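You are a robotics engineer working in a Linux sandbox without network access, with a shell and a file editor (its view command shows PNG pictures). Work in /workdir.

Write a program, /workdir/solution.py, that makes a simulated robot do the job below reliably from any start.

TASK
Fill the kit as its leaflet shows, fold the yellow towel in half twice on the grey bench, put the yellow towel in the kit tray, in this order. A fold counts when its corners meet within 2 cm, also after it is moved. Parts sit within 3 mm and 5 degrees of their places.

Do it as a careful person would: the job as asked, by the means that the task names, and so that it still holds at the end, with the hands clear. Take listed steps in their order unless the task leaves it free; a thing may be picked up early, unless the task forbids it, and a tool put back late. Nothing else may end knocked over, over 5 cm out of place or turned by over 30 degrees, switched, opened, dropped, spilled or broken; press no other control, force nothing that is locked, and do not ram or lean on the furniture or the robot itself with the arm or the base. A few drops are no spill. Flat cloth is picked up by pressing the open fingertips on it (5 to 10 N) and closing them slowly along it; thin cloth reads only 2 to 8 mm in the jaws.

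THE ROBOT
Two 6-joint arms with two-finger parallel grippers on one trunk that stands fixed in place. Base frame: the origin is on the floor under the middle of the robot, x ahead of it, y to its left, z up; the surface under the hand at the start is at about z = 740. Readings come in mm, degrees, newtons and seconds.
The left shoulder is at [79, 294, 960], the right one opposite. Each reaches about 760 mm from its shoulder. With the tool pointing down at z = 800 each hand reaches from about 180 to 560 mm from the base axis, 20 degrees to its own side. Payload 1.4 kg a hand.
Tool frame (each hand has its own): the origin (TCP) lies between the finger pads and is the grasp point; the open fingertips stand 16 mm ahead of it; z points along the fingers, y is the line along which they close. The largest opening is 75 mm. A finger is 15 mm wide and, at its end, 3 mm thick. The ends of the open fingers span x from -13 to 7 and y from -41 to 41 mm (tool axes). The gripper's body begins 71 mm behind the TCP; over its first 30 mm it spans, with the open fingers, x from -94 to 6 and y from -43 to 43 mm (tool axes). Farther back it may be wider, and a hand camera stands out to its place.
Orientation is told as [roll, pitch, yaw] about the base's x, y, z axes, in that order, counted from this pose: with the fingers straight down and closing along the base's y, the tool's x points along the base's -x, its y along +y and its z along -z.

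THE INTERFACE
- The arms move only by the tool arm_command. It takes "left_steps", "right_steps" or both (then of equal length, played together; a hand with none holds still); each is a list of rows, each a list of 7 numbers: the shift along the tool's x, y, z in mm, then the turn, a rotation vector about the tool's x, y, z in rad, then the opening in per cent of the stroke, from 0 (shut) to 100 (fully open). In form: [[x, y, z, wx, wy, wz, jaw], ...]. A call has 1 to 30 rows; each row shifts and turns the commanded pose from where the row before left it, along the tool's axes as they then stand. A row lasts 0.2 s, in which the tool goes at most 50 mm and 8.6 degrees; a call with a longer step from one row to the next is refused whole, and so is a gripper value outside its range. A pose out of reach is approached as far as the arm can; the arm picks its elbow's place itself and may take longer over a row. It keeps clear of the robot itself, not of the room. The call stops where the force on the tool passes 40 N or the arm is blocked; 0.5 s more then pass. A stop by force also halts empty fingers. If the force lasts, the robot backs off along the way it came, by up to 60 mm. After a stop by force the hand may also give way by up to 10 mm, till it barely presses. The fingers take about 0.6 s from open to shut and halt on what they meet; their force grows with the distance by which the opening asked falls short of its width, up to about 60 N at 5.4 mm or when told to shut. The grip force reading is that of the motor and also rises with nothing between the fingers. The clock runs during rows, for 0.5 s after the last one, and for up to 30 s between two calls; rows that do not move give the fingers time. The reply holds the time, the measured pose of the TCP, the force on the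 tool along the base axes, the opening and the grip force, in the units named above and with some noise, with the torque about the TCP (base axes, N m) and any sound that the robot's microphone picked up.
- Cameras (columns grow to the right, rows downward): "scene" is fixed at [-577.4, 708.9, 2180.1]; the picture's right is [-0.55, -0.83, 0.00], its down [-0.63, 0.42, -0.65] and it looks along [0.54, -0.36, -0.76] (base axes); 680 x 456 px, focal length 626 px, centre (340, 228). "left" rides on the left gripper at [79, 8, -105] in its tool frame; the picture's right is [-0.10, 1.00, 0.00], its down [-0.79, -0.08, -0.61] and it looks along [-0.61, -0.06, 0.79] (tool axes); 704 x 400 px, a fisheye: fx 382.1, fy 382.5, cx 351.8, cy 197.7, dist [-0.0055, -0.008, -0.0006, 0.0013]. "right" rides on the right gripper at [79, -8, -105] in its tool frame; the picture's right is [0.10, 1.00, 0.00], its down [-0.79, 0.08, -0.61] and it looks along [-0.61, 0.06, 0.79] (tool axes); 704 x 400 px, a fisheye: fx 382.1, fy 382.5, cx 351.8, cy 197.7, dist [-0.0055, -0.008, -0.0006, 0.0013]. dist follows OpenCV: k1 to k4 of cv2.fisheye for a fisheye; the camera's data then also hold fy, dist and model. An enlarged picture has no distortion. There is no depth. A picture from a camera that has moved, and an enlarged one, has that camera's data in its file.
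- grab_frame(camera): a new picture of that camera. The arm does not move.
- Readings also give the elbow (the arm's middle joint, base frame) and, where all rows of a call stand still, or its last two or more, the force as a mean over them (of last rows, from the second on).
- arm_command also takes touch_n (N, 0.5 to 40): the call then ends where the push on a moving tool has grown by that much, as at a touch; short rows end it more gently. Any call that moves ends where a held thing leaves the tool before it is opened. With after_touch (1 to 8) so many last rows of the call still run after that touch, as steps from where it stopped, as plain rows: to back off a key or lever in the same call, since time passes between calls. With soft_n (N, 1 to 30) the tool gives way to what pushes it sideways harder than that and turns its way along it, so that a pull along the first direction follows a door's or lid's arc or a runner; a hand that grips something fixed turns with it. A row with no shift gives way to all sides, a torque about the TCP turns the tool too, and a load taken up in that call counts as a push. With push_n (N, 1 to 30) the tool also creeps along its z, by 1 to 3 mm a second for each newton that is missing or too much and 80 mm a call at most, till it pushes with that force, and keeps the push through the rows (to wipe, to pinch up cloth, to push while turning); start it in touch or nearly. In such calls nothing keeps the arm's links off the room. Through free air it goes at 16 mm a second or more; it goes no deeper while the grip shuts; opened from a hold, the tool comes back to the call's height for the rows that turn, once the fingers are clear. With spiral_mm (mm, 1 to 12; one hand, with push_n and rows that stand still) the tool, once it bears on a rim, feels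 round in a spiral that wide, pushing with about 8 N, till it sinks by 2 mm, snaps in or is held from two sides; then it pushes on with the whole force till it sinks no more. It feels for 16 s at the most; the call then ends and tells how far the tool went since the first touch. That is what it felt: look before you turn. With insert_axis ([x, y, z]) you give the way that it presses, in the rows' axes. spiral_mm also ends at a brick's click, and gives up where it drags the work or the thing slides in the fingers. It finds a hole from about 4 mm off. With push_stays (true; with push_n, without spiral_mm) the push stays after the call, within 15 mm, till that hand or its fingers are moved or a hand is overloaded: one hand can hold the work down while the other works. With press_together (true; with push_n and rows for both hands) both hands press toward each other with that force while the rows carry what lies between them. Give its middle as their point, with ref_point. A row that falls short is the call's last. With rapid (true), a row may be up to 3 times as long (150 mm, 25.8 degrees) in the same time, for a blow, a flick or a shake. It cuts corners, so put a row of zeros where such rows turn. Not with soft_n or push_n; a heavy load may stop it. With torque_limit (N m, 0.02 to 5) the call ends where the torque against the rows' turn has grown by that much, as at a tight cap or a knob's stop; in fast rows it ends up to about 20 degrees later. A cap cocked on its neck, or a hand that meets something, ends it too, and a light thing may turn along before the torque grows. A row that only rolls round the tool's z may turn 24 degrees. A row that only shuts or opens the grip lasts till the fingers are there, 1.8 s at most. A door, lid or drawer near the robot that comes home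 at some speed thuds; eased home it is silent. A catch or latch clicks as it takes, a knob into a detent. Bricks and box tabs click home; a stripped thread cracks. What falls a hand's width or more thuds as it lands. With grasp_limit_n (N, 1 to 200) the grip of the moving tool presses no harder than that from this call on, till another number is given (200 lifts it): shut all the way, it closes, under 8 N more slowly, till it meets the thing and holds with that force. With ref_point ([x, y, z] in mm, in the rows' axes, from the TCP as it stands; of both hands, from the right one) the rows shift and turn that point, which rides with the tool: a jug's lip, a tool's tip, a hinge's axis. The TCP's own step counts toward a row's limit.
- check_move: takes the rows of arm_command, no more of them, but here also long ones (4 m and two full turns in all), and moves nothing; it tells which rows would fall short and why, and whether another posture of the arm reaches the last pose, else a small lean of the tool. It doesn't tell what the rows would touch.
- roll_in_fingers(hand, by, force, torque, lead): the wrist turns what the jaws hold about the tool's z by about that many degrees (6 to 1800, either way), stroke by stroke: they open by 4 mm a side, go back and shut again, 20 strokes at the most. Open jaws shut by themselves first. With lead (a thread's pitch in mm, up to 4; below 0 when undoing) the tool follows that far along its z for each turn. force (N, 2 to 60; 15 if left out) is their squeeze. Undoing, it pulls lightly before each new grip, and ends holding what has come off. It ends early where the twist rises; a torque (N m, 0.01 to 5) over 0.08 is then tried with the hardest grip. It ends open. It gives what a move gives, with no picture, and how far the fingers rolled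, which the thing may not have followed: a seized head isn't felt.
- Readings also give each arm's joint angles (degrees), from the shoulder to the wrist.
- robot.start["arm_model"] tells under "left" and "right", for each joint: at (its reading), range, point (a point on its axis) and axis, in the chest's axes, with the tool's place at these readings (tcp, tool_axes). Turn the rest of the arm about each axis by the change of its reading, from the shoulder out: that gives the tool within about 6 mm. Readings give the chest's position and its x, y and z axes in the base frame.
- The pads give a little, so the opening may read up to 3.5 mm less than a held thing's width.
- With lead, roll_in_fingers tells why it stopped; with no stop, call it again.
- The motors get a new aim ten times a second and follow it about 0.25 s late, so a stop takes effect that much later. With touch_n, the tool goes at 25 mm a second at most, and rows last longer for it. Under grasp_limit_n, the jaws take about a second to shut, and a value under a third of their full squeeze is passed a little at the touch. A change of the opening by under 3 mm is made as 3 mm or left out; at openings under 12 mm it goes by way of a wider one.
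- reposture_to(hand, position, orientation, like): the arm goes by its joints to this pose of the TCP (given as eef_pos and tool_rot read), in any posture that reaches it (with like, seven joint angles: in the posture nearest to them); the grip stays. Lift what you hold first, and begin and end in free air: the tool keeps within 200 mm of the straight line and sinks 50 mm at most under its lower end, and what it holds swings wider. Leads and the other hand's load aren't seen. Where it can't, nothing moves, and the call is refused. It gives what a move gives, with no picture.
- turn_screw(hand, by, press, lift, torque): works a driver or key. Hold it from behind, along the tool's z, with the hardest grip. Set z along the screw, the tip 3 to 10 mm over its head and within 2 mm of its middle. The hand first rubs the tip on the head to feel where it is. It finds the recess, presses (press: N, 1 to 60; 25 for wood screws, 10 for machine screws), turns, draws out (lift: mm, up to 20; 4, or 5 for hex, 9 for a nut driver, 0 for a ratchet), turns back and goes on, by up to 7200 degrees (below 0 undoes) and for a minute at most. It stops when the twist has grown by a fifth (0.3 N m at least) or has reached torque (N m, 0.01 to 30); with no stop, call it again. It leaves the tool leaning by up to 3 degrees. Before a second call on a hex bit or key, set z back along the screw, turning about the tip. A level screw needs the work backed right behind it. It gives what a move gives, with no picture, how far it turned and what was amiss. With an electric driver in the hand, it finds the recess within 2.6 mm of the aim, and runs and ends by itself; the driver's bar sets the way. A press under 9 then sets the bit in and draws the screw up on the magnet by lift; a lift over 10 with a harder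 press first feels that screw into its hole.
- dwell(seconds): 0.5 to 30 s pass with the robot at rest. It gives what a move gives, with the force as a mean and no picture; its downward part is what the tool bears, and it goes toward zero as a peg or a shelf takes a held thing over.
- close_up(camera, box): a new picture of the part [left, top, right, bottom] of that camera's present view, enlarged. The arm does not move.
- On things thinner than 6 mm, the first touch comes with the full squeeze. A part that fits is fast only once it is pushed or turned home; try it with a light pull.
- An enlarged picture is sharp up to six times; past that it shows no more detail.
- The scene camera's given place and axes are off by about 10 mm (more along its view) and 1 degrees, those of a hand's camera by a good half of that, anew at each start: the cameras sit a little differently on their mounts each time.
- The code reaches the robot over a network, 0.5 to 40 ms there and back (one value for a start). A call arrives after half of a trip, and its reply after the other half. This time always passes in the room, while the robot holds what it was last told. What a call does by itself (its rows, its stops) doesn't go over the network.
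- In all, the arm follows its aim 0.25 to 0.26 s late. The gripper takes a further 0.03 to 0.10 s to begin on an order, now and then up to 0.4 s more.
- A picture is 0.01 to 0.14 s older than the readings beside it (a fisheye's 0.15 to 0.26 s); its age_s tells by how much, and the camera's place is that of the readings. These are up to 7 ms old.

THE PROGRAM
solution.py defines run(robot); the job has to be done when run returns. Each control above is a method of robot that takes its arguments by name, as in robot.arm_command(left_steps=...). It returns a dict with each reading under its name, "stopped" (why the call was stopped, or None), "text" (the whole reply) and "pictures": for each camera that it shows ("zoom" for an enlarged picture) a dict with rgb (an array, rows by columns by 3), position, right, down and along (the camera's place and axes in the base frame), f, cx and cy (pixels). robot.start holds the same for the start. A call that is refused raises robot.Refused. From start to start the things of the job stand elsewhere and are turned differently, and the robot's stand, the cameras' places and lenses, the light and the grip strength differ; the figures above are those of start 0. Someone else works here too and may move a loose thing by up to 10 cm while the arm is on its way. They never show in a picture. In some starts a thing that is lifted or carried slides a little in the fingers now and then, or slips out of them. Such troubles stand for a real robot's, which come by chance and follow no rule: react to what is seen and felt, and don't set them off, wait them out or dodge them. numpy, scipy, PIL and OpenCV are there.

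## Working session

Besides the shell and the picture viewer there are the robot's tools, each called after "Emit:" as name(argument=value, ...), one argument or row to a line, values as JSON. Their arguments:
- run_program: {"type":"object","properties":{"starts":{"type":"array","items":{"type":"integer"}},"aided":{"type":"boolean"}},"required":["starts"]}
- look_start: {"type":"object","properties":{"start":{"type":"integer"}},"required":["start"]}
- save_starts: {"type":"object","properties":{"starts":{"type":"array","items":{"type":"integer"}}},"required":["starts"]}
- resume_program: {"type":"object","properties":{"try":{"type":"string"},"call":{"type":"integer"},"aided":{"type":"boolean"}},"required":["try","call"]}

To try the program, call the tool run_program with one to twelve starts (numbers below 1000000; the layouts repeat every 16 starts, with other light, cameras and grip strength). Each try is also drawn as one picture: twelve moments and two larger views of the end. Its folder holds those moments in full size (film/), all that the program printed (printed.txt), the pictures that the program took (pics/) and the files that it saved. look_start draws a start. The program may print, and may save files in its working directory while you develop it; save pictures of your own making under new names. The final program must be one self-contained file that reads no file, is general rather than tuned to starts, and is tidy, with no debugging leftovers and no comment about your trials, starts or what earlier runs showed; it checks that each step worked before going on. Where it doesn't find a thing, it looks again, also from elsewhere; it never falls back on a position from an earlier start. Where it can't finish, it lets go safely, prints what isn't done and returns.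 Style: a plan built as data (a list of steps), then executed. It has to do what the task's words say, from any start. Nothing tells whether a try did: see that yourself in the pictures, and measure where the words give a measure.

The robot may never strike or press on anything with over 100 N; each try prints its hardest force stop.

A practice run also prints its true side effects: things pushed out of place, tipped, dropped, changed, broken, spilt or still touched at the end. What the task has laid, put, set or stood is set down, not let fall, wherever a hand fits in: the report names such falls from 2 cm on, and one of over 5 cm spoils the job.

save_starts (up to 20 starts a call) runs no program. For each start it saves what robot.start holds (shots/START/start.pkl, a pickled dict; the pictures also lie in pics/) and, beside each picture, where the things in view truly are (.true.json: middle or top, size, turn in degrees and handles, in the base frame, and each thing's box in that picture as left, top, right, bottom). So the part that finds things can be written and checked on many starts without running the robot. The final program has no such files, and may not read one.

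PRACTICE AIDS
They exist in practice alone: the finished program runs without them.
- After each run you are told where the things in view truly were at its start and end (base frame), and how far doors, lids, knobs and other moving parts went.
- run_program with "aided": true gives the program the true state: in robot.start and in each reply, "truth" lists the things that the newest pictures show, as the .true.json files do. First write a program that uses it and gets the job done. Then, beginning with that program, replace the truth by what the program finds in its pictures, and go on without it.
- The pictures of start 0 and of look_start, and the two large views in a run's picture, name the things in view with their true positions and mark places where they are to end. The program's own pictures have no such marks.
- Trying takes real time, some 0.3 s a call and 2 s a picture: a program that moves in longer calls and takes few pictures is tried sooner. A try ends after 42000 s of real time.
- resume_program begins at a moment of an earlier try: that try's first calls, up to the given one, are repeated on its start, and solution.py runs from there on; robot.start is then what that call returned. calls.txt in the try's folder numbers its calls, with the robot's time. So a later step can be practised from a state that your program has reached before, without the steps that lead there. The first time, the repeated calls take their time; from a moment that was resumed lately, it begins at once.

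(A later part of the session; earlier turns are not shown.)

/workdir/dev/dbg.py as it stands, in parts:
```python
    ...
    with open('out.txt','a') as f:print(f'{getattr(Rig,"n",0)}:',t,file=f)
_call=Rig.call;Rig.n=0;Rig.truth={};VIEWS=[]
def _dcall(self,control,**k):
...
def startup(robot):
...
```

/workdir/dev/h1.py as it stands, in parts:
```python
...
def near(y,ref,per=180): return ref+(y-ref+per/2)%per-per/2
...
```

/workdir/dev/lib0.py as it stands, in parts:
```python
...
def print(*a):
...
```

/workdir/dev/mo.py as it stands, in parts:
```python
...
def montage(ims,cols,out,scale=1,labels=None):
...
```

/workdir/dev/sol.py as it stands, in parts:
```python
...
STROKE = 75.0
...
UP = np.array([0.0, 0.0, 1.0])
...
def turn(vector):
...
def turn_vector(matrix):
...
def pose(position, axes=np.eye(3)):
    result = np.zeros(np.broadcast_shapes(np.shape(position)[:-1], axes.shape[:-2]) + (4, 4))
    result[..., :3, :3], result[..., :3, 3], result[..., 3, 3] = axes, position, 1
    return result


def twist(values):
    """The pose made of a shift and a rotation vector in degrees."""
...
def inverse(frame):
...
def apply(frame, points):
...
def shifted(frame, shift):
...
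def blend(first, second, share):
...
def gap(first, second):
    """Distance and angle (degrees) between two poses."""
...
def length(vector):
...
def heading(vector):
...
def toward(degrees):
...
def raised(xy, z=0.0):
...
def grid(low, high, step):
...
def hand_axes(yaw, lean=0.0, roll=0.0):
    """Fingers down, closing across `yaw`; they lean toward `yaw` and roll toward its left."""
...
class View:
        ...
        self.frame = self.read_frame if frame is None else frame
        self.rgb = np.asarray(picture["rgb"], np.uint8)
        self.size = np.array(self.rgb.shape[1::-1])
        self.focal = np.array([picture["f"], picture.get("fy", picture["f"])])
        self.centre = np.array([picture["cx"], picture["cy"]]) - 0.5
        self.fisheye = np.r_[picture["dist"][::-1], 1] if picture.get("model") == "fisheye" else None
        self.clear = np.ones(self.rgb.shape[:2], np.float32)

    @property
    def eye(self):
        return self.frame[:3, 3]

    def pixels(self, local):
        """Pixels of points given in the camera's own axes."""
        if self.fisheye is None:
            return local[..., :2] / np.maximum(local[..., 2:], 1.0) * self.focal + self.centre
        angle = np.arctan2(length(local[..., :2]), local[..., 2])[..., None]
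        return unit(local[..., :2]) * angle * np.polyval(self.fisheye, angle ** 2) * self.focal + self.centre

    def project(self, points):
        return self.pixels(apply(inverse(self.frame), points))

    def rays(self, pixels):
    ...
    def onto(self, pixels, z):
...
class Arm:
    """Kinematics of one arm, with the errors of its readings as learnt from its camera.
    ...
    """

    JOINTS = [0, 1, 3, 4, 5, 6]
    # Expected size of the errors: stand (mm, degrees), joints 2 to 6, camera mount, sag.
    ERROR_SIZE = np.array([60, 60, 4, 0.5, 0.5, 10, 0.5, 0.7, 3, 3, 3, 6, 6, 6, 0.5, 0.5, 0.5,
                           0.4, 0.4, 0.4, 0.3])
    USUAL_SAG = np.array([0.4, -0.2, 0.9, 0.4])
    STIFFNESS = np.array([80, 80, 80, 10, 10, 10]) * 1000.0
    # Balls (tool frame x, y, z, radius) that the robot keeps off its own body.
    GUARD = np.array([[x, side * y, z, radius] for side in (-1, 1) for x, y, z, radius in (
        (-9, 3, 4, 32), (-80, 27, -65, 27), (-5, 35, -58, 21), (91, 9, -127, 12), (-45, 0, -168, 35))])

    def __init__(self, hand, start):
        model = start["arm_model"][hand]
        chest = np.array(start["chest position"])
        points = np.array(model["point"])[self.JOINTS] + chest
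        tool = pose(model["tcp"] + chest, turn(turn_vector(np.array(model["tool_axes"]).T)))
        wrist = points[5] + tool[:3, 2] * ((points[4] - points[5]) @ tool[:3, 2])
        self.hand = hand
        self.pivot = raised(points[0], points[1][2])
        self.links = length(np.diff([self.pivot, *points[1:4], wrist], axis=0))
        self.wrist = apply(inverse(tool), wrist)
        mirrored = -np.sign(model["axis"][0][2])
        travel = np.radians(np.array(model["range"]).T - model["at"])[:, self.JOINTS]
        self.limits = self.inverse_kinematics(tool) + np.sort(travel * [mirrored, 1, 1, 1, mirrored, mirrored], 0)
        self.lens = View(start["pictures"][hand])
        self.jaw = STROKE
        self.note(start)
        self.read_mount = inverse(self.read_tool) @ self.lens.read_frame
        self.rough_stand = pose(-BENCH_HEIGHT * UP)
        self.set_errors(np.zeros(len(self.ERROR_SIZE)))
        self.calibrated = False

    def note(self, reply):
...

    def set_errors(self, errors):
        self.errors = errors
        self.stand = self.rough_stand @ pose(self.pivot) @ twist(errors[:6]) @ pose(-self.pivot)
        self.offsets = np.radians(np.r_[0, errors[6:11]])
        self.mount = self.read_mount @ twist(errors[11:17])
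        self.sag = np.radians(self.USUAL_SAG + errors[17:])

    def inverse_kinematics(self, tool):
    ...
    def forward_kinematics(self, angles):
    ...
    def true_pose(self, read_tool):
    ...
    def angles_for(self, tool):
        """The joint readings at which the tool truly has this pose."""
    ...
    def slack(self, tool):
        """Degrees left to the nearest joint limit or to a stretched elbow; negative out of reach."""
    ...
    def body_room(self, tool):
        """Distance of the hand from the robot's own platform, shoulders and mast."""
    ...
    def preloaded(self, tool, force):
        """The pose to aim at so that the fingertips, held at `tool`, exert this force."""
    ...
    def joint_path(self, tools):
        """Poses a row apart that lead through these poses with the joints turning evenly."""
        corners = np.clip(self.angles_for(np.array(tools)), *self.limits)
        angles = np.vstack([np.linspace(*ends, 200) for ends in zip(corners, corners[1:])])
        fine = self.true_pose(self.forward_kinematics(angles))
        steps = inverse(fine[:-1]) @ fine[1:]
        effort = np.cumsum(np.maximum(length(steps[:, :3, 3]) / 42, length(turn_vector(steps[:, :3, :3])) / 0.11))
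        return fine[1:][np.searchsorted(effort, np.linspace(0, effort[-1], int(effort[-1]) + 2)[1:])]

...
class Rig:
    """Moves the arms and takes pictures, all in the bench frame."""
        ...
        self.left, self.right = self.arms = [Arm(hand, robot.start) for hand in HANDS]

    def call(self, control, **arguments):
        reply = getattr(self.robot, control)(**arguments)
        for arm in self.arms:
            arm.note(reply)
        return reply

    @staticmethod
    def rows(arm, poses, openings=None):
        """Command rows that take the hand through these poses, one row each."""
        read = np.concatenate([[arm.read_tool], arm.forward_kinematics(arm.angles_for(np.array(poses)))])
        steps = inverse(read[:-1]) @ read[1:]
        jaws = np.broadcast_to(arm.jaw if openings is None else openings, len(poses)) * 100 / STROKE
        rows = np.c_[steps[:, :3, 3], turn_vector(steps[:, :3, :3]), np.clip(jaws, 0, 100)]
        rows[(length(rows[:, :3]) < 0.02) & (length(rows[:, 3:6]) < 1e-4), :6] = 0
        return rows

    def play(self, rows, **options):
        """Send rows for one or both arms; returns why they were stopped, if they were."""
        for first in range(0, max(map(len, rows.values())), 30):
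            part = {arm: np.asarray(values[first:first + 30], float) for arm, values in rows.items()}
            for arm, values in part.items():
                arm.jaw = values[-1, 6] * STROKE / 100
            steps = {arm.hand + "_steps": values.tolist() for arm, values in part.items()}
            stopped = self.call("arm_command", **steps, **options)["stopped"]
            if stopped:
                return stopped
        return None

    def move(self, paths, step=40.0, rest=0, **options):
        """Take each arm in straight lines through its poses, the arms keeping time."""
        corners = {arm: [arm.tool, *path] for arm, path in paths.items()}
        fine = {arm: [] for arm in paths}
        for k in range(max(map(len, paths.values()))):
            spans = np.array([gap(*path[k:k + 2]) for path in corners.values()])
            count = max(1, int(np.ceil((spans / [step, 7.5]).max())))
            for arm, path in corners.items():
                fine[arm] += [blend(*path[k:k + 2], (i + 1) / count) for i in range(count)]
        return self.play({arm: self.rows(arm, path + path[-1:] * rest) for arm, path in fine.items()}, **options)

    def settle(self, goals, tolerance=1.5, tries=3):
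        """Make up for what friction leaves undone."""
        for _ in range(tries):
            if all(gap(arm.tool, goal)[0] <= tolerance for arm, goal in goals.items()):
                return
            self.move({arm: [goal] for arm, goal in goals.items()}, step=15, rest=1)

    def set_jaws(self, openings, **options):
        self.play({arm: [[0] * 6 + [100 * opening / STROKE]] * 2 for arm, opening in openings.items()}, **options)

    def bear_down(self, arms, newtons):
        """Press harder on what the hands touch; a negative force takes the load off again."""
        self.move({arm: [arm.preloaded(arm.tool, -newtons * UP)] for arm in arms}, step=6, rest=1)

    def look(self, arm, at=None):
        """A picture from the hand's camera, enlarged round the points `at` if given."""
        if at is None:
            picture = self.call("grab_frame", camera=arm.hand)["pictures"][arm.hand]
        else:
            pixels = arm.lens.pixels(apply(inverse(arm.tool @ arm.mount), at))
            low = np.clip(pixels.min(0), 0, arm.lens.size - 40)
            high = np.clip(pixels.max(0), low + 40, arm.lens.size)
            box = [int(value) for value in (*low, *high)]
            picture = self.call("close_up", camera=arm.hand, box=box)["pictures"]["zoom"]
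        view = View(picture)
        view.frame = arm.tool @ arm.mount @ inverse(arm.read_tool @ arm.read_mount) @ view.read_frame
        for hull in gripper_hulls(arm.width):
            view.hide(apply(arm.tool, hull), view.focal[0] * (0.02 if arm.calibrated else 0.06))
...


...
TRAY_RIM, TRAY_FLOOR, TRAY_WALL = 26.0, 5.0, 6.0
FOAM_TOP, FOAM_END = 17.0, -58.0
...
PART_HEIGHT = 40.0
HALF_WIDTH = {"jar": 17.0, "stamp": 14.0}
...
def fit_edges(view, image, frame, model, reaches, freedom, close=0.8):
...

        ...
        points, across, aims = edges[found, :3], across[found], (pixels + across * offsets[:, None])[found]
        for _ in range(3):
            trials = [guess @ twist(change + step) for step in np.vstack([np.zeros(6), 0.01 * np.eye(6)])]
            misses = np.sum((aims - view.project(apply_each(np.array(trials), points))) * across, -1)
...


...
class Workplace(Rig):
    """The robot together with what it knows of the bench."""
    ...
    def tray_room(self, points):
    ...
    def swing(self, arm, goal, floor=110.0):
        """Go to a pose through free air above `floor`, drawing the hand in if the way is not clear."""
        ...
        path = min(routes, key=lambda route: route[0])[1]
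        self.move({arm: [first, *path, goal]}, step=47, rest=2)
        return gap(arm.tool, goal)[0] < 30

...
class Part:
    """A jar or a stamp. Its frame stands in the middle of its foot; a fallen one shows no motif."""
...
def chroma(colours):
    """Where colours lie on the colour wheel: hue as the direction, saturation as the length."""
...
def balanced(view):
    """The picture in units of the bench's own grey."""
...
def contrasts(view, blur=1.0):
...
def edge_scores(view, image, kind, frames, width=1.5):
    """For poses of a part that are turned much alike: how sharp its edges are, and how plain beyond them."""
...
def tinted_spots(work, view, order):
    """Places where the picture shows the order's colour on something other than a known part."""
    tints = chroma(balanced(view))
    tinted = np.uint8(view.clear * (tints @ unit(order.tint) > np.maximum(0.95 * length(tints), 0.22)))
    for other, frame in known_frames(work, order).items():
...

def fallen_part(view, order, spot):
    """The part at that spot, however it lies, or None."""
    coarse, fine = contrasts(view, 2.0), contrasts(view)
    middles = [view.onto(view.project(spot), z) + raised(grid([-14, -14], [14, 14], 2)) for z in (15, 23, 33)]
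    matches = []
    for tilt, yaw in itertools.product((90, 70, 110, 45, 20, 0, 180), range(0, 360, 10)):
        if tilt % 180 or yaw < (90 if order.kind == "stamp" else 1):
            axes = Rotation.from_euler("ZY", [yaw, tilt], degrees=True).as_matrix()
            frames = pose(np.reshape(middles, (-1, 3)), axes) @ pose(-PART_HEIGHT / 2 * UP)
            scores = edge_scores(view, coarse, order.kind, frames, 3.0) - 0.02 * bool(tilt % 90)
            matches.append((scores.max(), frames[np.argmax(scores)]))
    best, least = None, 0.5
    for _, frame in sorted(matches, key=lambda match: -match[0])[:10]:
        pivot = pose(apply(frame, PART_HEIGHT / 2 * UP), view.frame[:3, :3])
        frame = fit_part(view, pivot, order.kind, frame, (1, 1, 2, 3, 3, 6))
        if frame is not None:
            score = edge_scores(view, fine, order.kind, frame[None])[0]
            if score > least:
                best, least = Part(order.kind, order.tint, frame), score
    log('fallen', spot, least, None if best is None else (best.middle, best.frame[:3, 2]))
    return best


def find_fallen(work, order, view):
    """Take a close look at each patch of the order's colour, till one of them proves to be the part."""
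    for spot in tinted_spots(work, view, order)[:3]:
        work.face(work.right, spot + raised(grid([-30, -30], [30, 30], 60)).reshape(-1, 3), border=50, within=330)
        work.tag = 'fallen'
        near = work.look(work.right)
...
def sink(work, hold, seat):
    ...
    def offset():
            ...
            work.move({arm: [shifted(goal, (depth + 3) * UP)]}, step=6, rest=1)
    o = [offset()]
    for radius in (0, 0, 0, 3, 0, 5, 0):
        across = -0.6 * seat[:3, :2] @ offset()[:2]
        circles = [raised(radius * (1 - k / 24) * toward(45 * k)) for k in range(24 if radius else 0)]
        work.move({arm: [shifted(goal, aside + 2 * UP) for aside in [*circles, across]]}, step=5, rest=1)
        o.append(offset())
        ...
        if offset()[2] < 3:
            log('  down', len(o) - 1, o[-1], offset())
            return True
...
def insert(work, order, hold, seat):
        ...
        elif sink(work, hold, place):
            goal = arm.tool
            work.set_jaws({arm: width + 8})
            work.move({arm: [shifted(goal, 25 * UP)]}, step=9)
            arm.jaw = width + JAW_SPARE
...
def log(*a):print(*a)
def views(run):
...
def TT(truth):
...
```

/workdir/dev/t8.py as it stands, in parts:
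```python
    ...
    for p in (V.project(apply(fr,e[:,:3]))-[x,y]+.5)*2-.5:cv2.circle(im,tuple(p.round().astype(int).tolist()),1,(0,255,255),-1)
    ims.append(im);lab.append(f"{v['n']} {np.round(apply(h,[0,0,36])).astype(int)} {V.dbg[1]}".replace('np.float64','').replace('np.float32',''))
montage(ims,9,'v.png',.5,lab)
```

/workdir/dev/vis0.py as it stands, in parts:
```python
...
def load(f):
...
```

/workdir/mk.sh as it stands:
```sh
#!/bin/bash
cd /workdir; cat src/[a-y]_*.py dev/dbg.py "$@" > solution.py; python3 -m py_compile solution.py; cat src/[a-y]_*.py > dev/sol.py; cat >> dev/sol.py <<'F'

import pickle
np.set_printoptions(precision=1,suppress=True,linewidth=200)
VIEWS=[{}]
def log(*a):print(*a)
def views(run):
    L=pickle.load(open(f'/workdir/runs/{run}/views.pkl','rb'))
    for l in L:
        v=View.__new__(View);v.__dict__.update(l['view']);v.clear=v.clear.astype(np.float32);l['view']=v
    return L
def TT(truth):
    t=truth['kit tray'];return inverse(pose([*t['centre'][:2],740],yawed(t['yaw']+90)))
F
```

```bash
cd /workdir && grep -v " hold " runs/040_start14/out.txt | cut -c1-130
```

```text
9: ['jar', 2, 0.69, 'jar', -129, 0.43, 'jar', 107, 0.35, 'stamp', 4, 0.66, 'stamp', -127, 0.36, 'stamp', 89, 0.33, 'stamp', -71, 0
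20: plan seats 0.0
22: take jar 107 [-160.7 -267.9] True [0, 0, 0, 0, 0, 0], 0.56, 0.65
29: DROPPED 1
31: found False [-150.4 -290.4 20.] true green ink jar [-151. -293. 20.] 0
31: plan seats 0.0
33: take jar 107 [-150.4 -290.4] True [0, 0, 0, 0, 0, 0], 0.57, 0.71
43:  down 1 [-0.4 0.4 2.3] [-0.3 -0.7 -1.2]
47:  seated 228, 0.98 1.3 0.1 0.81, 40, 0.00
47: plan seats 0.0
49: take jar -129 [-20.2 -164.9] False [0, -2, 2, 0, 0, 0], 0.57, 0.68
56: DROPPED 2
72: fallen [29.1 -26.3 20.] 0.72 [29.1, -30.3, 28.6], [-0.3, -0.1, 0.9]
72: found True [29.1 -30.3 28.6] true blue ink jar [24.5 -30.1 25.] 0
72: plan seats 8.53e-07
75: take jar 2 [6.8 -241.6] True [0, 0, 0, 0, 0, 0], 0.61, 0.73
82: DROPPED 3
86: fallen [-11.9 -81.2 20.] 0.56 [-14.4, -84.5, 22.5], [-0.3, -0.9, -0.]
86: found True [-14.4 -84.5 22.5] true red ink jar [-22.5 -81. 22.] 90
86: plan resting_places 46.76
88: take jar 2 [-7.4 -65.8] False [3, 6, 0, 0, 0, 0], 0.51, 0.56
100: plan seats 8.53e-07
103: take jar 2 [-49.6 -388.5] True [0, 0, 0, 0, 0, 0], 0.61, 0.62
120:  stuck [-0.2 -0.1 14.9] [-3.5 4.1 10.3] [-2.4 4.2 9.9] [-2.9 3.4 9.] [-3.4 2.5 8.3] [-1.5 2.5 8.1] [-2.9 0.9 7.4] [-2.9 0.5 7
127: plan seats 8.53e-07
129: take jar 2 [-10.6 -188.7] True [0, 0, 0, 0, 0, 0], 0.61, 0.77
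136: refind [-16.4 -16.9 0.5] 4.21
146:  down 1 [0.6 -1. 6.2] [-0.3 0.5 -1.7]
150:  seated 204, 0.98 0.8 4.3 0.85, 38, 0.00
150: plan resting_places 20.69
152: take jar -129 [35.7 -27.9] False [-12, -8, 0, 0, 0, 0], 0.17, 0.19
161: fallen [16.2 -46.7 20.] 0.72 [18.9, -48.2, 24.8], [-0.3, 0.1, 1.]
161: plan resting_places 16.00
163: take jar -129 [24.3 -49.3] False [1, 1, 2, 0, 0, 0], 0.51, 0.46
178: fallen [30.1 -53.8 20.] 0.74 [25.4, -53.5, 29.7], [-0.2, 0.3, 0.9]
178: plan resting_places 21.23
180: take jar -129 [29.9 -59.3] False [-2, 8, -2, 0, 0, 0], 0.39, 0.39
190: fallen [22. -48.5 20.] 0.71 [20.8, -49.9, 24.3], [-0.3, 0.2, 0.9]
190: plan resting_places 22.14
193: take jar -129 [27.4 -53.5] False [-1, 1, 6, 0, 0, 0], 0.5, 0.43
209: fallen [16. -45.5 20.] 0.69 [17.1, -43.8, 28.7], [-0.1, -0.2, 1.]
209: plan resting_places 11.48
211: take jar -129 [18.3 -40.1] False [-1, 0, 4, 0, 0, 0], 0.49, 0.42
228: fallen [13.1 -42.4 20.] 0.75 [13.5, -45.8, 23.5], [0. , -0.1, 1.]
228: plan resting_places 3.33
230: take jar -129 [13.4 -44.7] False [-2, 0, 0, 0, 0, 0], 0.58, 0.68
239: plan seats 8.53e-07
241: take jar -129 [-13.2 -211.3] True [0, 0, 0, 0, 0, 0], 0.57, 0.71
251:  down 1 [0. -0.1 0.7] [0.9 0.4 -1.5]
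255:  seated 167, 0.99 0.7 4.2 0.85, 35, 0.00
255: plan seats 8.53e-07
257: take stamp -71 [-112.5 -187.1] True [0, 0, 0, 0, 0, 0], 0.72, 0.91
264: DROPPED 0
326: FAILURE 1 of the kit's parts could not be found
326: real time 605
```

```bash
cd /workdir && grep -E "^(10|11|12|13)[0-9]:" runs/040_start14/out.txt | grep hold | cut -c1-130; cd dev; cat > t9.py <<'E'
from sol import *
from mo import montage
V=views('040_start14');print([(v['n'],v['tag']) for v in V if 100<v['n']<137 or v['n']>262])
S=[v for v in V if 104<v['n']<128]+[v for v in V if v['n']>262][:3]
montage([v['view'].rgb[...,::-1] for v in S],3,'v.png',.6,[v['n'] for v in S])
E
python3 t9.py
```

```text
108:  hold [0 0 0 0 0 0] 0.54 0.77 tray 203, 0.99
110:  hold [0 0 0 0 0 0] 0.56 0.68 tray 187, 0.95
134:  hold [-1 1 0 0 0 0] 0.54 0.74 tray 31, 0.14
138:  hold [0 0 0 0 0 0] 0.57 0.74 tray 214, 0.97
[(103, 'hover'), (108, 'held'), (110, 'held'), (123, 'held'), (127, 'rest'), (129, 'hover'), (134, 'held'), (136, 'held'), (266, 'hover'), (269, 'hover'), (271, 'hover'), (273, 'hover'), (275, 'hover'), (277, 'fallen'), (279, 'fallen'), (281, 'fallen'), (284, 'fallen'), (286, 'fallen'), (288, 'fallen'), (290, 'fallen'), (292, 'fallen'), (294, 'fallen'), (296, 'fallen'), (298, 'fallen'), (300, 'fallen'), (302, 'fallen'), (304, 'fallen'), (306, 'fallen'), (308, 'fallen'), (310, 'fallen'), (312, 'fallen'), (314, 'fallen'), (316, 'fallen'), (318, 'fallen'), (320, 'fallen'), (322, 'fallen'), (324, 'fallen'), (326, 'fallen')]
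```

View /workdir/dev/v.png

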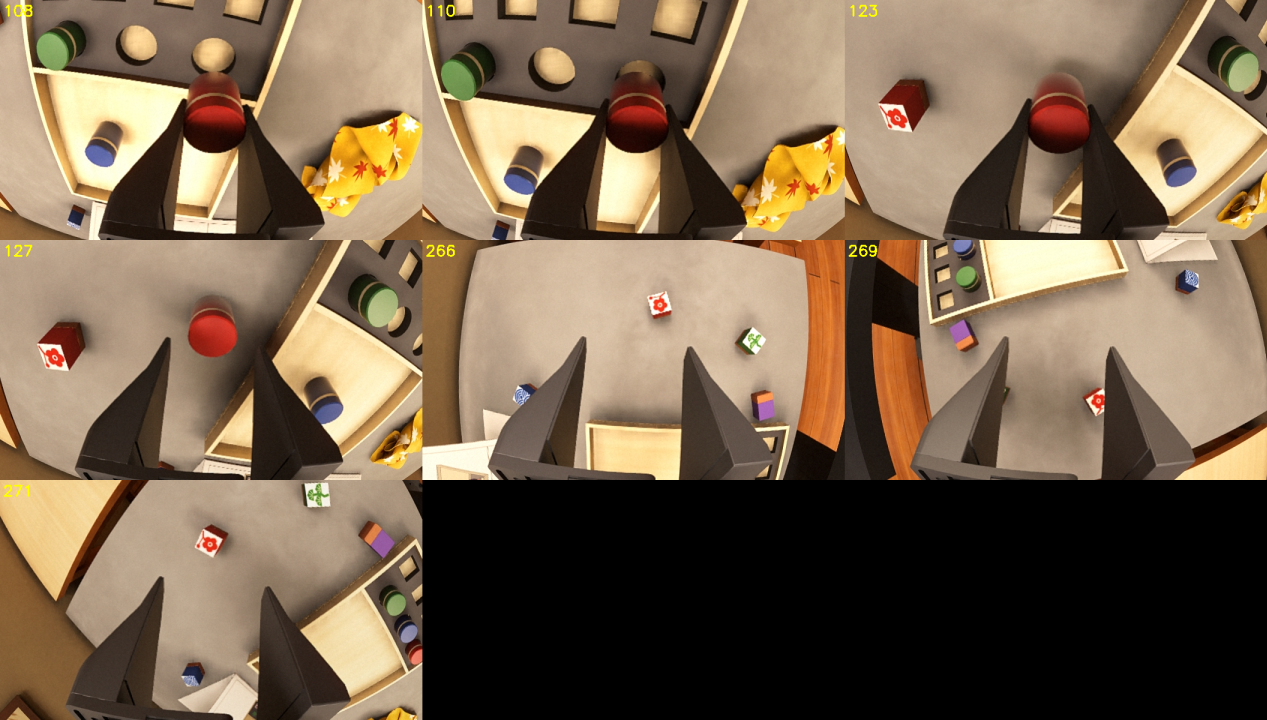

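```bash
cd /workdir && sed -n '112,124p' runs/040_start14/calls.txt | cut -c1-260; cd dev; cat > t9.py <<'E'
from sol import *
V=views('040_start14')
for n,px in ((266,(570,280)),(269,(192,148)),(271,(632,105))):
    v=[v for v in V if v['n']==n][0]['view'];c=chroma(balanced(v))[px[1],px[0]];print(heading(c),length(c),v.onto(px,20))
E
python3 t9.py
```

```text
112 232.5 s arm_command
113 233.8 s arm_command
114 235.2 s arm_command
115 236.5 s arm_command
116 242.4 s arm_command
117 243.6 s arm_command
118 249.5 s arm_command
119 250.6 s arm_command
120 252.1 s arm_command
121 253.7 s arm_command
122 256.5 s arm_command
123 256.5 s grab_frame
124 259.1 s arm_command
-94.10031272098911 0.4219897164214381 [-119.7 -171.6   20. ]
-95.31288273733396 0.42585966978766165 [-120.3 -162.1   20. ]
-94.93582846188033 0.4189665530331531 [-117.  -169.2   20. ]
```

```bash
cd /workdir && cat > dev/r1.py <<'E'
@guarded
def run(robot):
    log(robot.start['text'][:900])
E
./mk.sh dev/r1.py
```

```text
(no output)
```

Emit:
resume_program(
  try="runs/040_start14",
  call=121,
)

```text
start 14: the program ran to its end; ended at 254 s after 0 calls; force stops 0; side effects: kit ink red is still touched; picture: runs/041_start14/film.png
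truly, at the start (base frame, mm): red plum stamp middle [508.0, -364.0, 760.0], turned 20.0 degrees; blue wave stamp middle [716.0, -202.0, 760.0], turned -113.0 degrees; green pine stamp middle [366.0, -326.0, 760.0], turned -123.0 degrees; purple iris stamp middle [332.0, -246.0, 760.0], turned 19.0 degrees; red ink jar middle [454.0, -298.0, 760.0], turned 61.0 degrees; blue ink jar middle [425.0, -220.0, 760.0], turned 34.0 degrees; green ink jar middle [284.0, -323.0, 760.0], turned 16.0 degrees; yellow towel middle [472.0, 237.0, 761.0], its own corners [[501.0, 253.0, 742.0], [480.0, 156.0, 746.0], [487.0, 171.0, 790.0], [400.0, 325.0, 741.0]], 25% lying open; grey bench top [585.0, 130.0, 740.0], turned 90.0 degrees; kit tray top [499.0, -55.0, 745.0], turned 90.0 degrees; kit tray middle [445.0, -55.0, 753.0], turned -90.0 degrees
truly, at the end (base frame, mm): red plum stamp middle [508.0, -364.0, 760.0], turned 20.0 degrees; blue wave stamp middle [716.0, -202.0, 760.0], turned -113.0 degrees; green pine stamp middle [366.0, -326.0, 760.0], turned -123.0 degrees; purple iris stamp middle [331.0, -244.0, 760.0], turned 17.0 degrees; red ink jar middle [340.0, -15.0, 768.0], turned 159.0 degrees; blue ink jar middle [460.0, -103.0, 765.0], turned 43.0 degrees; green ink jar middle [350.0, -143.0, 765.0], turned -21.0 degrees; yellow towel middle [472.0, 237.0, 761.0], its own corners [[501.0, 253.0, 742.0], [480.0, 156.0, 746.0], [487.0, 171.0, 790.0], [400.0, 325.0, 741.0]], 25% lying open; grey bench top [585.0, 130.0, 740.0], turned 90.0 degrees; kit tray top [484.0, -70.0, 745.0], turned 94.0 degrees; kit tray middle [430.0, -73.0, 753.0], turned -86.0 degrees; kit leaflet middle [743.0, 60.0, 873.0], turned -88.0 degrees
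```

```bash
cd /workdir && cat runs/041_start14/out.txt; cd dev;  cat > t9.py <<'E'
from sol import *
V=views('040_start14');S=pickle.load(open('../runs/040_start14/state.pkl','rb'))
a=Arm('right',pickle.load(open('../shots/14/start.pkl','rb')));a.rough_stand=S['arms'][1][0];a.set_errors(S['arms'][1][1])
for v in V:
  if v['n'] in(108,110):print(v['tool'][:3,3],np.degrees(a.angles_for(v['tool'])),a.slack(v['tool']),a.body_room(v['tool']),a.body_room(shifted(v['tool'],-22*UP)))
E
python3 t9.py
```

```text
0: clock: 253.7
left_eef_pos: [188.7, 573.5, 956.8]
left_tool_rot: [1.0, 0.1, 67.4]
left_ft_force: [0.5, 0.5, -0.1]
left_mean force: [-0.04, 0.04, 0.23]
left_wrist_torque: [0.0, 0.0, 0.0]
left_width: 0.0
left_grip_force: 41.6
left_joint angles: [-64.7, 16.5, 0.0, 90.9, 72.7, 91.0, 2.7]
left_elbow: [100.9, 386.0, 1212.9]
right_eef_pos: [334.2, 4.0, 785.4]
right_tool_rot: [-2.8, -1.9, 1.7]
right_ft_force: [-0.4, 0.6, 0.3]
right_mean force: [-0.42, 0.22, -0.77]
right_wrist_torque: [0.07, -0.02, 0.02]
right_width: 33.1
right_grip_force: 36.0
right_joint angles: [45.1, 48.0, 0.0, 81.6, 50.9, 93.3, 43.5]
right_elbow: [213.0, -147.0, 1136.8]
right joints allow a turn about the tool's z of: [70.0, -170.0]
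chest position: [-0.0, -0.1, 960.0]
chest axes: [[1.0, 0.0, 0.0], [0.0, 1.0, 0.0], [0.0, 0.0, 1.0]]
0: real time 170
[-84.5  66.7  91.6] [-44.5 -44.6  59.8  69.1  -1.6 -41.9] 32.628998000671885 126.19607361640635 110.12614816514616
[-89.9  64.3  61.4] [-44.7 -44.2  66.3  61.7  -1.5 -43.2] 40.04294675643084 99.60523442033758 86.12699585753234
```

```bash
cd /workdir && cat > dev/r1.py <<'E'
@guarded
def run(robot):
    cmd={};D=[]
    _p=Rig.play
    def play(self,rows,**k):
        for a in self.arms:cmd.setdefault(a,a.read_tool)
        old={a:(a.inverse_kinematics(cmd[a]),a.inverse_kinematics(a.read_tool)) for a in rows};Q={}
        for a,R in rows.items():
            Q[a]=[]
            for r in np.array(R,float):cmd[a]=cmd[a]@pose(r[:3],turn(r[3:6]));Q[a].append(a.inverse_kinematics(cmd[a]))
        s=_p(self,rows,**k)
        for a in rows:D.append((a.hand,old[a],np.array(Q[a]),a.inverse_kinematics(a.read_tool),cmd[a],a.read_tool,s))
        return s
    Rig.play=play
    w=startup(robot);a=w.right;rng=np.random.default_rng(1)
    for p,l in (([-100,0,110],0),([-100,-250,110],0),([60,-250,110],25),([-120,60,110],10)):
        T=pose(p,hand_axes(10,l));w.swing(a,T)
        for i in range(14):w.move({a:[shifted(T,rng.normal(0,[15,15,3,3][i%4],3))]},step=12,rest=1)
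    pickle.dump(D,open('D.pkl','wb'))
E
./mk.sh dev/r1.py
```

```text
(no output)
```

Emit:
run_program(
  starts=[14],
  aided=true,
)

```text
start 14: the program ran to its end; ended at 82 s after 62 calls; force stops 0; side effects: none; picture: runs/042_start14/film.png
truly, at the start (base frame, mm): red plum stamp middle [508.0, -364.0, 760.0], turned 20.0 degrees; blue wave stamp middle [716.0, -202.0, 760.0], turned -113.0 degrees; green pine stamp middle [366.0, -326.0, 760.0], turned -123.0 degrees; purple iris stamp middle [332.0, -246.0, 760.0], turned 19.0 degrees; red ink jar middle [454.0, -298.0, 760.0], turned 61.0 degrees; blue ink jar middle [425.0, -220.0, 760.0], turned 34.0 degrees; green ink jar middle [284.0, -323.0, 760.0], turned 16.0 degrees; yellow towel middle [472.0, 237.0, 761.0], its own corners [[501.0, 253.0, 742.0], [480.0, 156.0, 746.0], [487.0, 171.0, 790.0], [400.0, 325.0, 741.0]], 25% lying open; grey bench top [585.0, 130.0, 740.0], turned 90.0 degrees; kit tray top [499.0, -55.0, 745.0], turned 90.0 degrees; kit tray middle [445.0, -55.0, 753.0], turned -90.0 degrees
truly, at the end (base frame, mm): red plum stamp middle [508.0, -364.0, 760.0], turned 20.0 degrees; blue wave stamp middle [716.0, -202.0, 760.0], turned -113.0 degrees; green pine stamp middle [366.0, -326.0, 760.0], turned -123.0 degrees; purple iris stamp middle [332.0, -246.0, 760.0], turned 19.0 degrees; red ink jar middle [454.0, -298.0, 760.0], turned 61.0 degrees; blue ink jar middle [425.0, -220.0, 760.0], turned 34.0 degrees; green ink jar middle [284.0, -323.0, 760.0], turned 16.0 degrees; yellow towel middle [472.0, 237.0, 761.0], its own corners [[501.0, 253.0, 742.0], [480.0, 156.0, 746.0], [487.0, 171.0, 790.0], [400.0, 325.0, 741.0]],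 25% lying open; grey bench top [585.0, 130.0, 740.0], turned 90.0 degrees; kit tray top [499.0, -55.0, 745.0], turned 90.0 degrees; kit tray middle [445.0, -55.0, 753.0], turned -90.0 degrees; kit leaflet middle [743.0, 60.0, 873.0], turned -88.0 degrees
```

```bash
cd /workdir/dev; cat > t9.py <<'E'
from sol import *
np.set_printoptions(precision=2)
D=pickle.load(open('../runs/042_start14/D.pkl','rb'))
for h,(c0,m0),Q,m,C,M,s in D[:22]+D[-3:]:
  if h=='right':print((C-M)[:3,3].round(1),np.degrees(Q[-1]-c0)[:4].round(1),np.degrees(Q[-1]-m))
E
python3 t9.py
```

```text
[-0.1  0.   0. ] [0. 0. 0. 0.] [-0.   -0.02  0.03 -0.01 -0.   -0.  ]
[-1.6 -0.4 -1.8] [-28.2  16.9   4.6 -26.2] [-0.15 -0.01  0.46 -0.25 -0.14 -0.26]
[-0.7  1.2 -0.8] [-1.   2.2 -4.3  2.3] [-0.25  0.34 -0.36  0.3  -0.25 -0.49]
[-0.2  1.1  1. ] [-2.6 -3.5  4.9 -1.3] [-0.19 -0.39  0.32 -0.4  -0.19 -0.41]
[ 1.4  1.  -1.7] [ 3.1  0.8 -0.4 -1.2] [-0.03  0.38 -0.23 -0.28 -0.09  0.21]
[ 1.3  1.  -0.1] [ 0.6  1.  -1.   0.4] [-0.02  0.33 -0.51  0.14 -0.05  0.11]
[-1.3  1.5  1.6] [-0.8 -1.6  4.3 -2.7] [-0.28 -0.49  0.36 -0.26 -0.02 -0.34]
[ 0.2 -1.  -1.2] [ 1.3  2.5 -5.2  2.3] [ 0.15  0.11  0.13 -0.09  0.04 -0.05]
[-0.4  1.4  3.1] [-0.5 -1.7  2.4 -0.2] [-0.16 -0.53  0.06  0.04  0.03 -0.25]
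[0.7 2.7 4.1] [-0.7  0.  -1.8  1.2] [-0.19 -0.22 -0.66  0.44  0.06 -0.29]
[-0.6  0.6  1.2] [-0.2 -9.6 15.8 -6.2] [-0.05 -0.55  0.49 -0.44  0.15 -0.16]
[-0.2  0.3 -0.7] [ -0.1   8.5 -13.8   5.2] [ 0.03  0.28 -0.25  0.22  0.14 -0.23]
[ 1.7 -0.6 -1. ] [ 1.9  2.4 -2.1  0.5] [ 0.26  0.39 -0.38  0.13  0.11  0.1 ]
[-0.4  0.4 -1. ] [-0.4  0.5 -1.6  0.9] [-0.06  0.32 -0.26  0.22  0.02 -0.14]
[ 1.2 -0.8  2.2] [ 1.5 -5.8  9.  -3. ] [ 0.19 -0.45  0.11 -0.07 -0.02  0.14]
[ 2.4  0.6 -0.8] [ 0.4  2.6 -1.7 -1.6] [ 0.14  0.42 -0.48 -0.07  0.03  0.27]
[1.  0.  0.2] [ 36.3 -15.6  21.4  -5.1] [ 0.09 -0.06 -0.01 -0.19  0.19  0.14]
[ 0.3 -0.6  0.8] [ 2.8 -0.7  0.9 -0.4] [ 0.17 -0.51  0.4  -0.44  0.1   0.05]
[-2.2  1.1 -1.5] [-2.7  0.6  0.5 -1.5] [-0.15 -0.1   0.54 -0.27  0.02 -0.43]
[0.6 1.1 3.3] [-0.7 -0.4 -1.   2.1] [-0.13 -0.51 -0.22  0.42  0.11 -0.19]
[0.9 0.4 1. ] [ 0.4  1.  -1.8  1.1] [ 0.07  0.22 -0.61  0.52  0.03  0.08]
[0.3 1.7 4.3] [-1.  -1.8 -0.2  2.6] [-0.08 -0.29 -0.55  0.52  0.07 -0.26]
[-0.2  1.7 -0.5] [ -0.3   7.  -10.3   2.8] [-0.11  0.63 -0.96  0.7   0.06 -0.23]
```

```bash
cd /workdir/dev; cat > t9.py <<'E'
from sol import *
np.set_printoptions(precision=2)
D=[d for d in pickle.load(open('../runs/042_start14/D.pkl','rb')) if d[0]=='right'][1:]
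E=np.degrees([d[2][-1]-d[3] for d in D]);dm=np.degrees([d[3]-d[1][1] for d in D])
for g in range(4):
  s=slice(15*g+1,15*g+15);print([(round(E[s,j][dm[s,j]>.5].mean(),2),round(E[s,j][dm[s,j]<-.5].mean(),2),round(np.std(abs(E[s,j][abs(dm[s,j])>.5])),2)) for j in range(6)].__repr__().replace('np.float64','').replace('(','').replace('))',' |').replace(')',''))
E
python3 t9.py 2>/dev/null; cd ..; cat > dev/r1.py <<'E'
@guarded
def run(robot):
    w=startup(robot);a=w.right
    def go(v,n,**k):
        v=a.read_tool[:3,:3].T@np.array(v,float);w.play({a:[[*v,0,0,0,0]]*n+[[0]*7]*2},**k);log(v,n,a.read_tool[:3,3],[l for l in w.last['text'].split('\n') if not l.startswith(('left','right_','chest','clock','right joints'))])
    w.swing(a,pose([0,-250,110],hand_axes(0)));go([0,0,0],1);go([30,0,0],6);go([-30,0,0],6)
    w.swing(a,pose([-150,-250,110],hand_axes(0)));go([0,0,0],1);go([-30,0,0],5);go([30,0,0],5)
    w.swing(a,pose([-60,-390,60],hand_axes(0)));go([0,0,0],1);go([0,0,-10],8,touch_n=5);go([0,0,10],8)
E
./mk.sh dev/r1.py
```

```text
[0.11, -0.23, 0.09 |, 0.31, -0.48, 0.12 |, 0.27, -0.35, 0.17 |, 0.2, -0.25, 0.13 |, nan, nan, nan |, 0.1, -0.39, 0.15 |]
[0.01, -0.16, 0.08 |, 0.06, -0.46, 0.25 |, 0.23, -0.24, 0.23 |, 0.26, -0.27, 0.18 |, nan, nan, nan |, 0.02, -0.27, 0.12 |]
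[-0.04, -0.19, 0.12 |, 0.37, -0.48, 0.13 |, 0.34, -0.26, 0.2 |, 0.19, -0.42, 0.2 |, 0.13, 0.14, 0.05 |, 0.15, -0.22, 0.13 |]
[0.01, -0.18, 0.1 |, 0.34, -0.4, 0.13 |, -0.16, -0.57, 0.28 |, 0.4, 0.06, 0.19 |, nan, -0.0, 0.0 |, 0.02, -0.22, 0.09 |]
```

Emit:
run_program(
  starts=[14],
  aided=true,
)

```text
start 14: the program ran to its end; ended at 28 s after 14 calls; force stops 0; side effects: none; picture: runs/043_start14/film.png
truly, at the start (base frame, mm): red plum stamp middle [508.0, -364.0, 760.0], turned 20.0 degrees; blue wave stamp middle [716.0, -202.0, 760.0], turned -113.0 degrees; green pine stamp middle [366.0, -326.0, 760.0], turned -123.0 degrees; purple iris stamp middle [332.0, -246.0, 760.0], turned 19.0 degrees; red ink jar middle [454.0, -298.0, 760.0], turned 61.0 degrees; blue ink jar middle [425.0, -220.0, 760.0], turned 34.0 degrees; green ink jar middle [284.0, -323.0, 760.0], turned 16.0 degrees; yellow towel middle [472.0, 237.0, 761.0], its own corners [[501.0, 253.0, 742.0], [480.0, 156.0, 746.0], [487.0, 171.0, 790.0], [400.0, 325.0, 741.0]], 25% lying open; grey bench top [585.0, 130.0, 740.0], turned 90.0 degrees; kit tray top [499.0, -55.0, 745.0], turned 90.0 degrees; kit tray middle [445.0, -55.0, 753.0], turned -90.0 degrees
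truly, at the end (base frame, mm): red plum stamp middle [508.0, -364.0, 760.0], turned 20.0 degrees; blue wave stamp middle [716.0, -202.0, 760.0], turned -113.0 degrees; green pine stamp middle [366.0, -326.0, 760.0], turned -123.0 degrees; purple iris stamp middle [332.0, -246.0, 760.0], turned 19.0 degrees; red ink jar middle [454.0, -298.0, 760.0], turned 61.0 degrees; blue ink jar middle [425.0, -220.0, 760.0], turned 34.0 degrees; green ink jar middle [284.0, -323.0, 760.0], turned 16.0 degrees; yellow towel middle [472.0, 237.0, 761.0], its own corners [[501.0, 253.0, 742.0], [480.0, 156.0, 746.0], [487.0, 171.0, 790.0], [400.0, 325.0, 741.0]], 25% lying open; grey bench top [585.0, 130.0, 740.0], turned 90.0 degrees; kit tray top [499.0, -55.0, 745.0], turned 90.0 degrees; kit tray middle [445.0, -55.0, 753.0], turned -90.0 degrees
```

```bash
cd /workdir; cut -c1-330 runs/043_start14/out.txt
```

```text
4: [0. 0. 0.] 1 [444.1 -303.8 850.6] []
5: [-29.9 1.4 2.3] 6 [569.8 -308. 853.6] ["right hand out of reach, approached as far as the arm can: row 4 row 4: the arm can't take that pose from this posture; short by 10.0 mm and 0.0 degrees"]
6: [29.6 -1.5 -4.5] 6 [374.3 -305. 862.2] []
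8: [0. 0. 0.] 1 [295.4 -306.1 850.] []
9: [29.9 -1.3 -2.6] 5 [239.8 -304.9 852.] ["right hand out of reach, approached as far as the arm can: row 2 row 2: the arm would meet the robot's body; short by 5.0 mm and 0.0 degrees"]
10: [-29.9 1.3 2.4] 5 [391.7 -307.5 854.1] []
12: [0. 0. 0.] 1 [380.7 -455.1 805.3] []
13: STOP stopped in row 6 right hand: the force on the tool changed by as much as was asked; the commanded pose now lies on the row's line, as far along as the tool got
13: [0.7 0.5 10.] 8 [378.9 -453.7 756.6] ["stopped in row 6 right hand: the force on the tool changed by as much as was asked; the commanded pose now lies on the row's line, as far along as the tool got"]
14: [-0.7 -0.5 -10.] 8 [378.4 -453. 832.1] []
14: real time 15
```

```bash
cd /workdir && cat > dev/ed.py <<'E'
class F:
    def __init__(s,n):
        import glob;s.p=glob.glob(f'/workdir/src/{n}_*.py')[0] if len(n)==1 else '/workdir/'+n;s.t=open(s.p).read()
    def sub(s,a,b,new):
        i=s.t.index(a);j=s.t.index(b,i+1) if b else len(s.t);s.t=s.t[:i]+new+s.t[j:];return s.w()
    def rep(s,a,b):
        assert a in s.t,a;s.t=s.t.replace(a,b);return s.w()
    def w(s):open(s.p,'w').write(s.t);return s
E
cd dev; python3 - <<'E'
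from ed import F
a=F('a')
a.rep("    # Balls (tool","    FRICTION = np.radians([0.15, 0.4, 0.35, 0.28, 0.1, 0.2])\n    # Balls (tool")
a.rep("        self.note(start)\n","        self.note(start)\n        self.forget_command()\n")
a.rep("    def set_errors(",'''    def forget_command(self):
        self.command, self.lead = self.read_tool, np.zeros(6)

    def rows_through(self, tools, openings):
        """Command rows through these poses, one each; every joint is led by as much as friction holds it back."""
        commands, last = [self.command], self.inverse_kinematics(self.command) - self.lead
        for angles in self.angles_for(np.array(tools)):
            self.lead, last = np.clip(self.lead + 4 * (angles - last), -self.FRICTION, self.FRICTION), angles
            commands.append(self.forward_kinematics(angles + self.lead))
        self.command = commands[-1]
        steps = inverse(commands[:-1]) @ commands[1:]
        jaws = np.broadcast_to(openings, len(tools)) * 100 / STROKE
        rows = np.c_[steps[:, :3, 3], turn_vector(steps[:, :3, :3]), np.clip(jaws, 0, 100)]
        return np.where(abs(rows) < 1e-8, 0, rows)

    def set_errors(''')
a.rep('''    @property
    def shoulder(''','''    @property
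    def aim(self):
        """Where the tool was last sent."""
        return self.true_pose(self.forward_kinematics(self.inverse_kinematics(self.command) - self.lead))

    @property
    def shoulder(''')
a.rep("length(steps[:, :3, 3]) / 42","length(steps[:, :3, 3]) / 38")
a.sub("    @staticmethod\n    def rows","    def set_jaws",'''    def play(self, rows, **options):
        """Send rows for one or both arms; returns why they were stopped, if they were."""
        stopped, astray = None, set()
        for first in range(0, max(map(len, rows.values())), 30):
            part = {arm: np.asarray(values[first:first + 30], float) for arm, values in rows.items()}
            steps = {arm.hand + "_steps": values.tolist() for arm, values in part.items()}
            reply = self.call("arm_command", **steps, **options)
            stopped = reply["stopped"]
            for arm, values in part.items():
                arm.jaw = values[-1, 6] * STROKE / 100
                if stopped or f"{arm.hand} hand out of reach" in reply["text"]:
                    astray.add(arm)
            if stopped:
                break
        for arm in astray:
            arm.forget_command()
        return stopped

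    def move(self, paths, step=39.0, rest=0, **options):
        """Take each arm in straight lines through its poses, the arms keeping time."""
        corners = {arm: [arm.aim, *path] for arm, path in paths.items()}
        fine = {arm: [] for arm in paths}
        for k in range(max(map(len, paths.values()))):
            spans = np.array([gap(*path[k:k + 2]) for path in corners.values()])
            count = max(1, int(np.ceil((spans / [step, 6.5]).max())))
            for arm, path in corners.items():
                fine[arm] += [blend(*path[k:k + 2], (i + 1) / count) for i in range(count)]
        return self.play({arm: arm.rows_through(path + path[-1:] * rest, arm.jaw) for arm, path in fine.items()},
                         **options)

    def settle(self, goals, tolerance=1.5, tries=3):
        """Make up for what friction leaves undone."""
        for _ in range(tries):
            misses = {arm: (goal - arm.tool)[:3, 3] for arm, goal in goals.items()}
            SETTLE.append(round(float(max(map(length, misses.values()))), 1))
            if max(map(length, misses.values())) <= tolerance:
                return
            self.move({arm: [shifted(arm.aim, 0.7 * miss)] for arm, miss in misses.items()}, step=3, rest=1)

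''')
a.sub("    def bear_down","    def look",'''    def bear_down(self, arms, newtons):
        """Press on what the hands touch with this force."""
        self.move({arm: [arm.preloaded(arm.tool, -newtons * UP)] for arm in arms}, step=6, rest=1)

''')
c=F('c')
c.rep('''        self.move({arm: [first, *path, goal]}, step=47, rest=2)
''','''        if not self.move({arm: [first, *path, goal]}, rest=2) and gap(arm.tool, goal)[0] > 9:
            log('RESYNC', gap(arm.tool, goal))
            arm.forget_command()
            self.move({arm: [goal]}, rest=2)
''').rep("step=47, ","")
k=F('f')
k.sub("    for _ in range(3):\n        if length(offset()","    o = [offset()]",'''    work.settle({arm: shifted(goal, (depth + 3) * UP)}, 0.9, 4)
    goal = shifted(goal, raised((arm.aim - arm.tool)[:2, 3]))
''')
k.rep("(0, 0, 0, 3, 0, 5, 0)","(0, 0, 2, 4)").rep("log('  down', len(o) - 1, o[-1], offset())","log('  down', len(o) - 1, o[0], o[-1], offset(), SETTLE[-4:])").rep("aside + 2 * UP","aside + 3 * UP")
k.rep('''            goal = arm.tool
            work.set_jaws''','''            goal = arm.tool
            work.move({arm: [goal]})
            work.set_jaws''')
F('dev/dbg.py').rep("Rig.n=0;","Rig.n=0;SETTLE=[];").rep("    return r\nRig.call","    if 'out of reach' in r.get('text',''):log('REACH',[l[:11]+l[56:190] for l in r['text'].split('\\n') if 'out of reach' in l])\n    return r\nRig.call")
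d=F('d')
d.rep("0.95 * length(tints), 0.22","0.87 * length(tints), 0.22")
d.sub("def fallen_part","def find_fallen",'''def fallen_part(view, order, spot):
    """The part at that spot, however it lies, or None; level poses count as more likely than tilted ones."""
    kind, coarse, fine = order.kind, contrasts(view, 2.0), contrasts(view)
    half = HALF_WIDTH[kind]
    matches = []
    for tilt, yaw in itertools.product((90, 0, 180, 70, 110, 45, 20), range(0, 360, 10)):
        if tilt % 180 or yaw < (90 if kind == "stamp" else 1):
            heights = np.array([0, TRAY_FLOOR, FOAM_TOP]) + (half if tilt == 90 else PART_HEIGHT / 2)
            middles = [view.onto(view.project(spot), z) + raised(grid([-14, -14], [14, 14], 2)) for z in heights]
            axes = Rotation.from_euler("ZY", [yaw, tilt], degrees=True).as_matrix()
            frames = pose(np.reshape(middles, (-1, 3)), axes) @ pose(-PART_HEIGHT / 2 * UP)
            doubt = 0.06 * bool(tilt % 90)
            scores = edge_scores(view, coarse, kind, frames, 3.0)
            matches.append((scores.max() - doubt, doubt, frames[np.argmax(scores)]))
    nudges = np.array([twist([x, y, 0, 0, 0, yaw]) for x, y, yaw in
                       itertools.product(np.linspace(-2, 2, 7), np.linspace(-2, 2, 7), range(-6, 7, 2))])
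    best, least = None, 0.48
    for _, doubt, frame in sorted(matches, key=lambda match: -match[0])[:20]:
        pivot = pose(apply(frame, PART_HEIGHT / 2 * UP))
        frames = pivot @ nudges @ inverse(pivot) @ frame
        scores = edge_scores(view, fine, kind, frames) - doubt
        if scores.max() > least:
            best, least = Part(kind, order.tint, frames[np.argmax(scores)]), scores.max()
    log('fallen', spot, least, None if best is None else (best.middle, best.frame[:3, 2]))
    return best


''')
E
cd ..; ./mk.sh dev/m2.py; cd dev; cat > t9.py <<'E'
from sol import *
import time
np.set_printoptions(precision=2)
def test(run,ns,name,kind,hue):
  V=views(run);S=pickle.load(open(f'../runs/{run}/state.pkl','rb'));w=Workplace.__new__(Workplace);w.__dict__.update(S['extra']);w.parts={};w.filled=set()
  o=Part(kind,toward(hue)*.4,None)
  for v in V:
    if v['n'] in ns:
      t=v['truth'][name];T=apply(TT(V[0]['truth']),t['centre']);sp=tinted_spots(w,v['view'],o);near=[s for s in sp if length(s-T)<30]
      print(v['n'],len(sp),'true',T,t['tilt'],end=' ')
      if near:fallen_part(v['view'],o,near[0])
      else:print()
t=time.time()
test('040_start14',(266,269,271),'purple iris stamp','stamp',-71)
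test('040_start14',(72,161,178,190),'blue ink jar','jar',-129)
test('040_start14',(86,),'red ink jar','jar',2)
test('038_start13',(39,41,43,45),'blue ink jar','jar',-130);print(time.time()-t)
E
python3 t9.py | sed 's/array//g'
```

```text
266 1 true [-118. -175.   14.] 90 fallen [-120.83 -167.52   20.  ] 0.70985025 (([-117.92, -175.68,   14.  ]), ([-0.28,  0.96,  0.  ]))
269 1 true [-118. -175.   14.] 90 fallen [-118.65 -166.57   20.  ] 0.71088856 (([-115.02, -174.96,   19.  ]), ([-0.34,  0.94,  0.  ]))
271 1 true [-118. -175.   14.] 90 fallen [-121.08 -164.03   20.  ] 0.7370564 (([-117.31, -174.57,   14.  ]), ([-0.31,  0.95,  0.  ]))
72 1 true [ 25. -33.  25.] 0 fallen [ 29.13 -26.35  20.  ] 0.6636465 (([ 29.88, -30.14,  25.  ]), ([-0.33, -0.11,  0.94]))
161 2 true [ 15. -49.  25.] 0 fallen [ 16.19 -46.71  20.  ] 0.6880296 (([ 12.55, -47.17,  37.  ]), ([0., 0., 1.]))
178 1 true [ 15. -49.  25.] 0 fallen [ 30.11 -53.75  20.  ] 0.68583673 (([ 26.12, -54.67,  25.  ]), ([-0.19,  0.28,  0.94]))
190 1 true [ 15. -49.  25.] 0 fallen [ 22.   -48.54  20.  ] 0.65502846 (([ 19.59, -50.16,  25.  ]), ([-0.29,  0.18,  0.94]))
86 4 true [-22. -84.  22.] 90 fallen [-11.54 -79.95  20.  ] 0.56843525 (([-14.57, -84.97,  22.  ]), ([-0.34, -0.94,  0.  ]))
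39 3 true [  65. -265.   17.] 90 fallen [  59.86 -258.99   20.  ] 0.6893331 (([  65.89, -265.8 ,   17.  ]), ([ 0.56, -0.83,  0.  ]))
41 3 true [  65. -265.   17.] 90 fallen [  60.05 -259.51   20.  ] 0.6681261 (([  64.79, -263.78,   17.  ]), ([ 0.59, -0.81,  0.  ]))
43 0 true [  65. -265.   17.] 90 
45 3 true [  65. -265.   17.] 90 fallen [  61.68 -258.41   20.  ] 0.67257714 (([  65.54, -264.15,   17.  ]), ([ 0.56, -0.83,  0.  ]))
32.31273412704468
```

```bash
cd /workdir/dev; python3 - <<'E'
from ed import F
F('d').rep("0.06 * bool","0.12 * bool").rep("work.tray_room(top * [1, 1, 0]) > 8","work.tray_room(part.middle) > 8")
E
cd ..; ./mk.sh dev/m2.py
```

```text
(no output)
```

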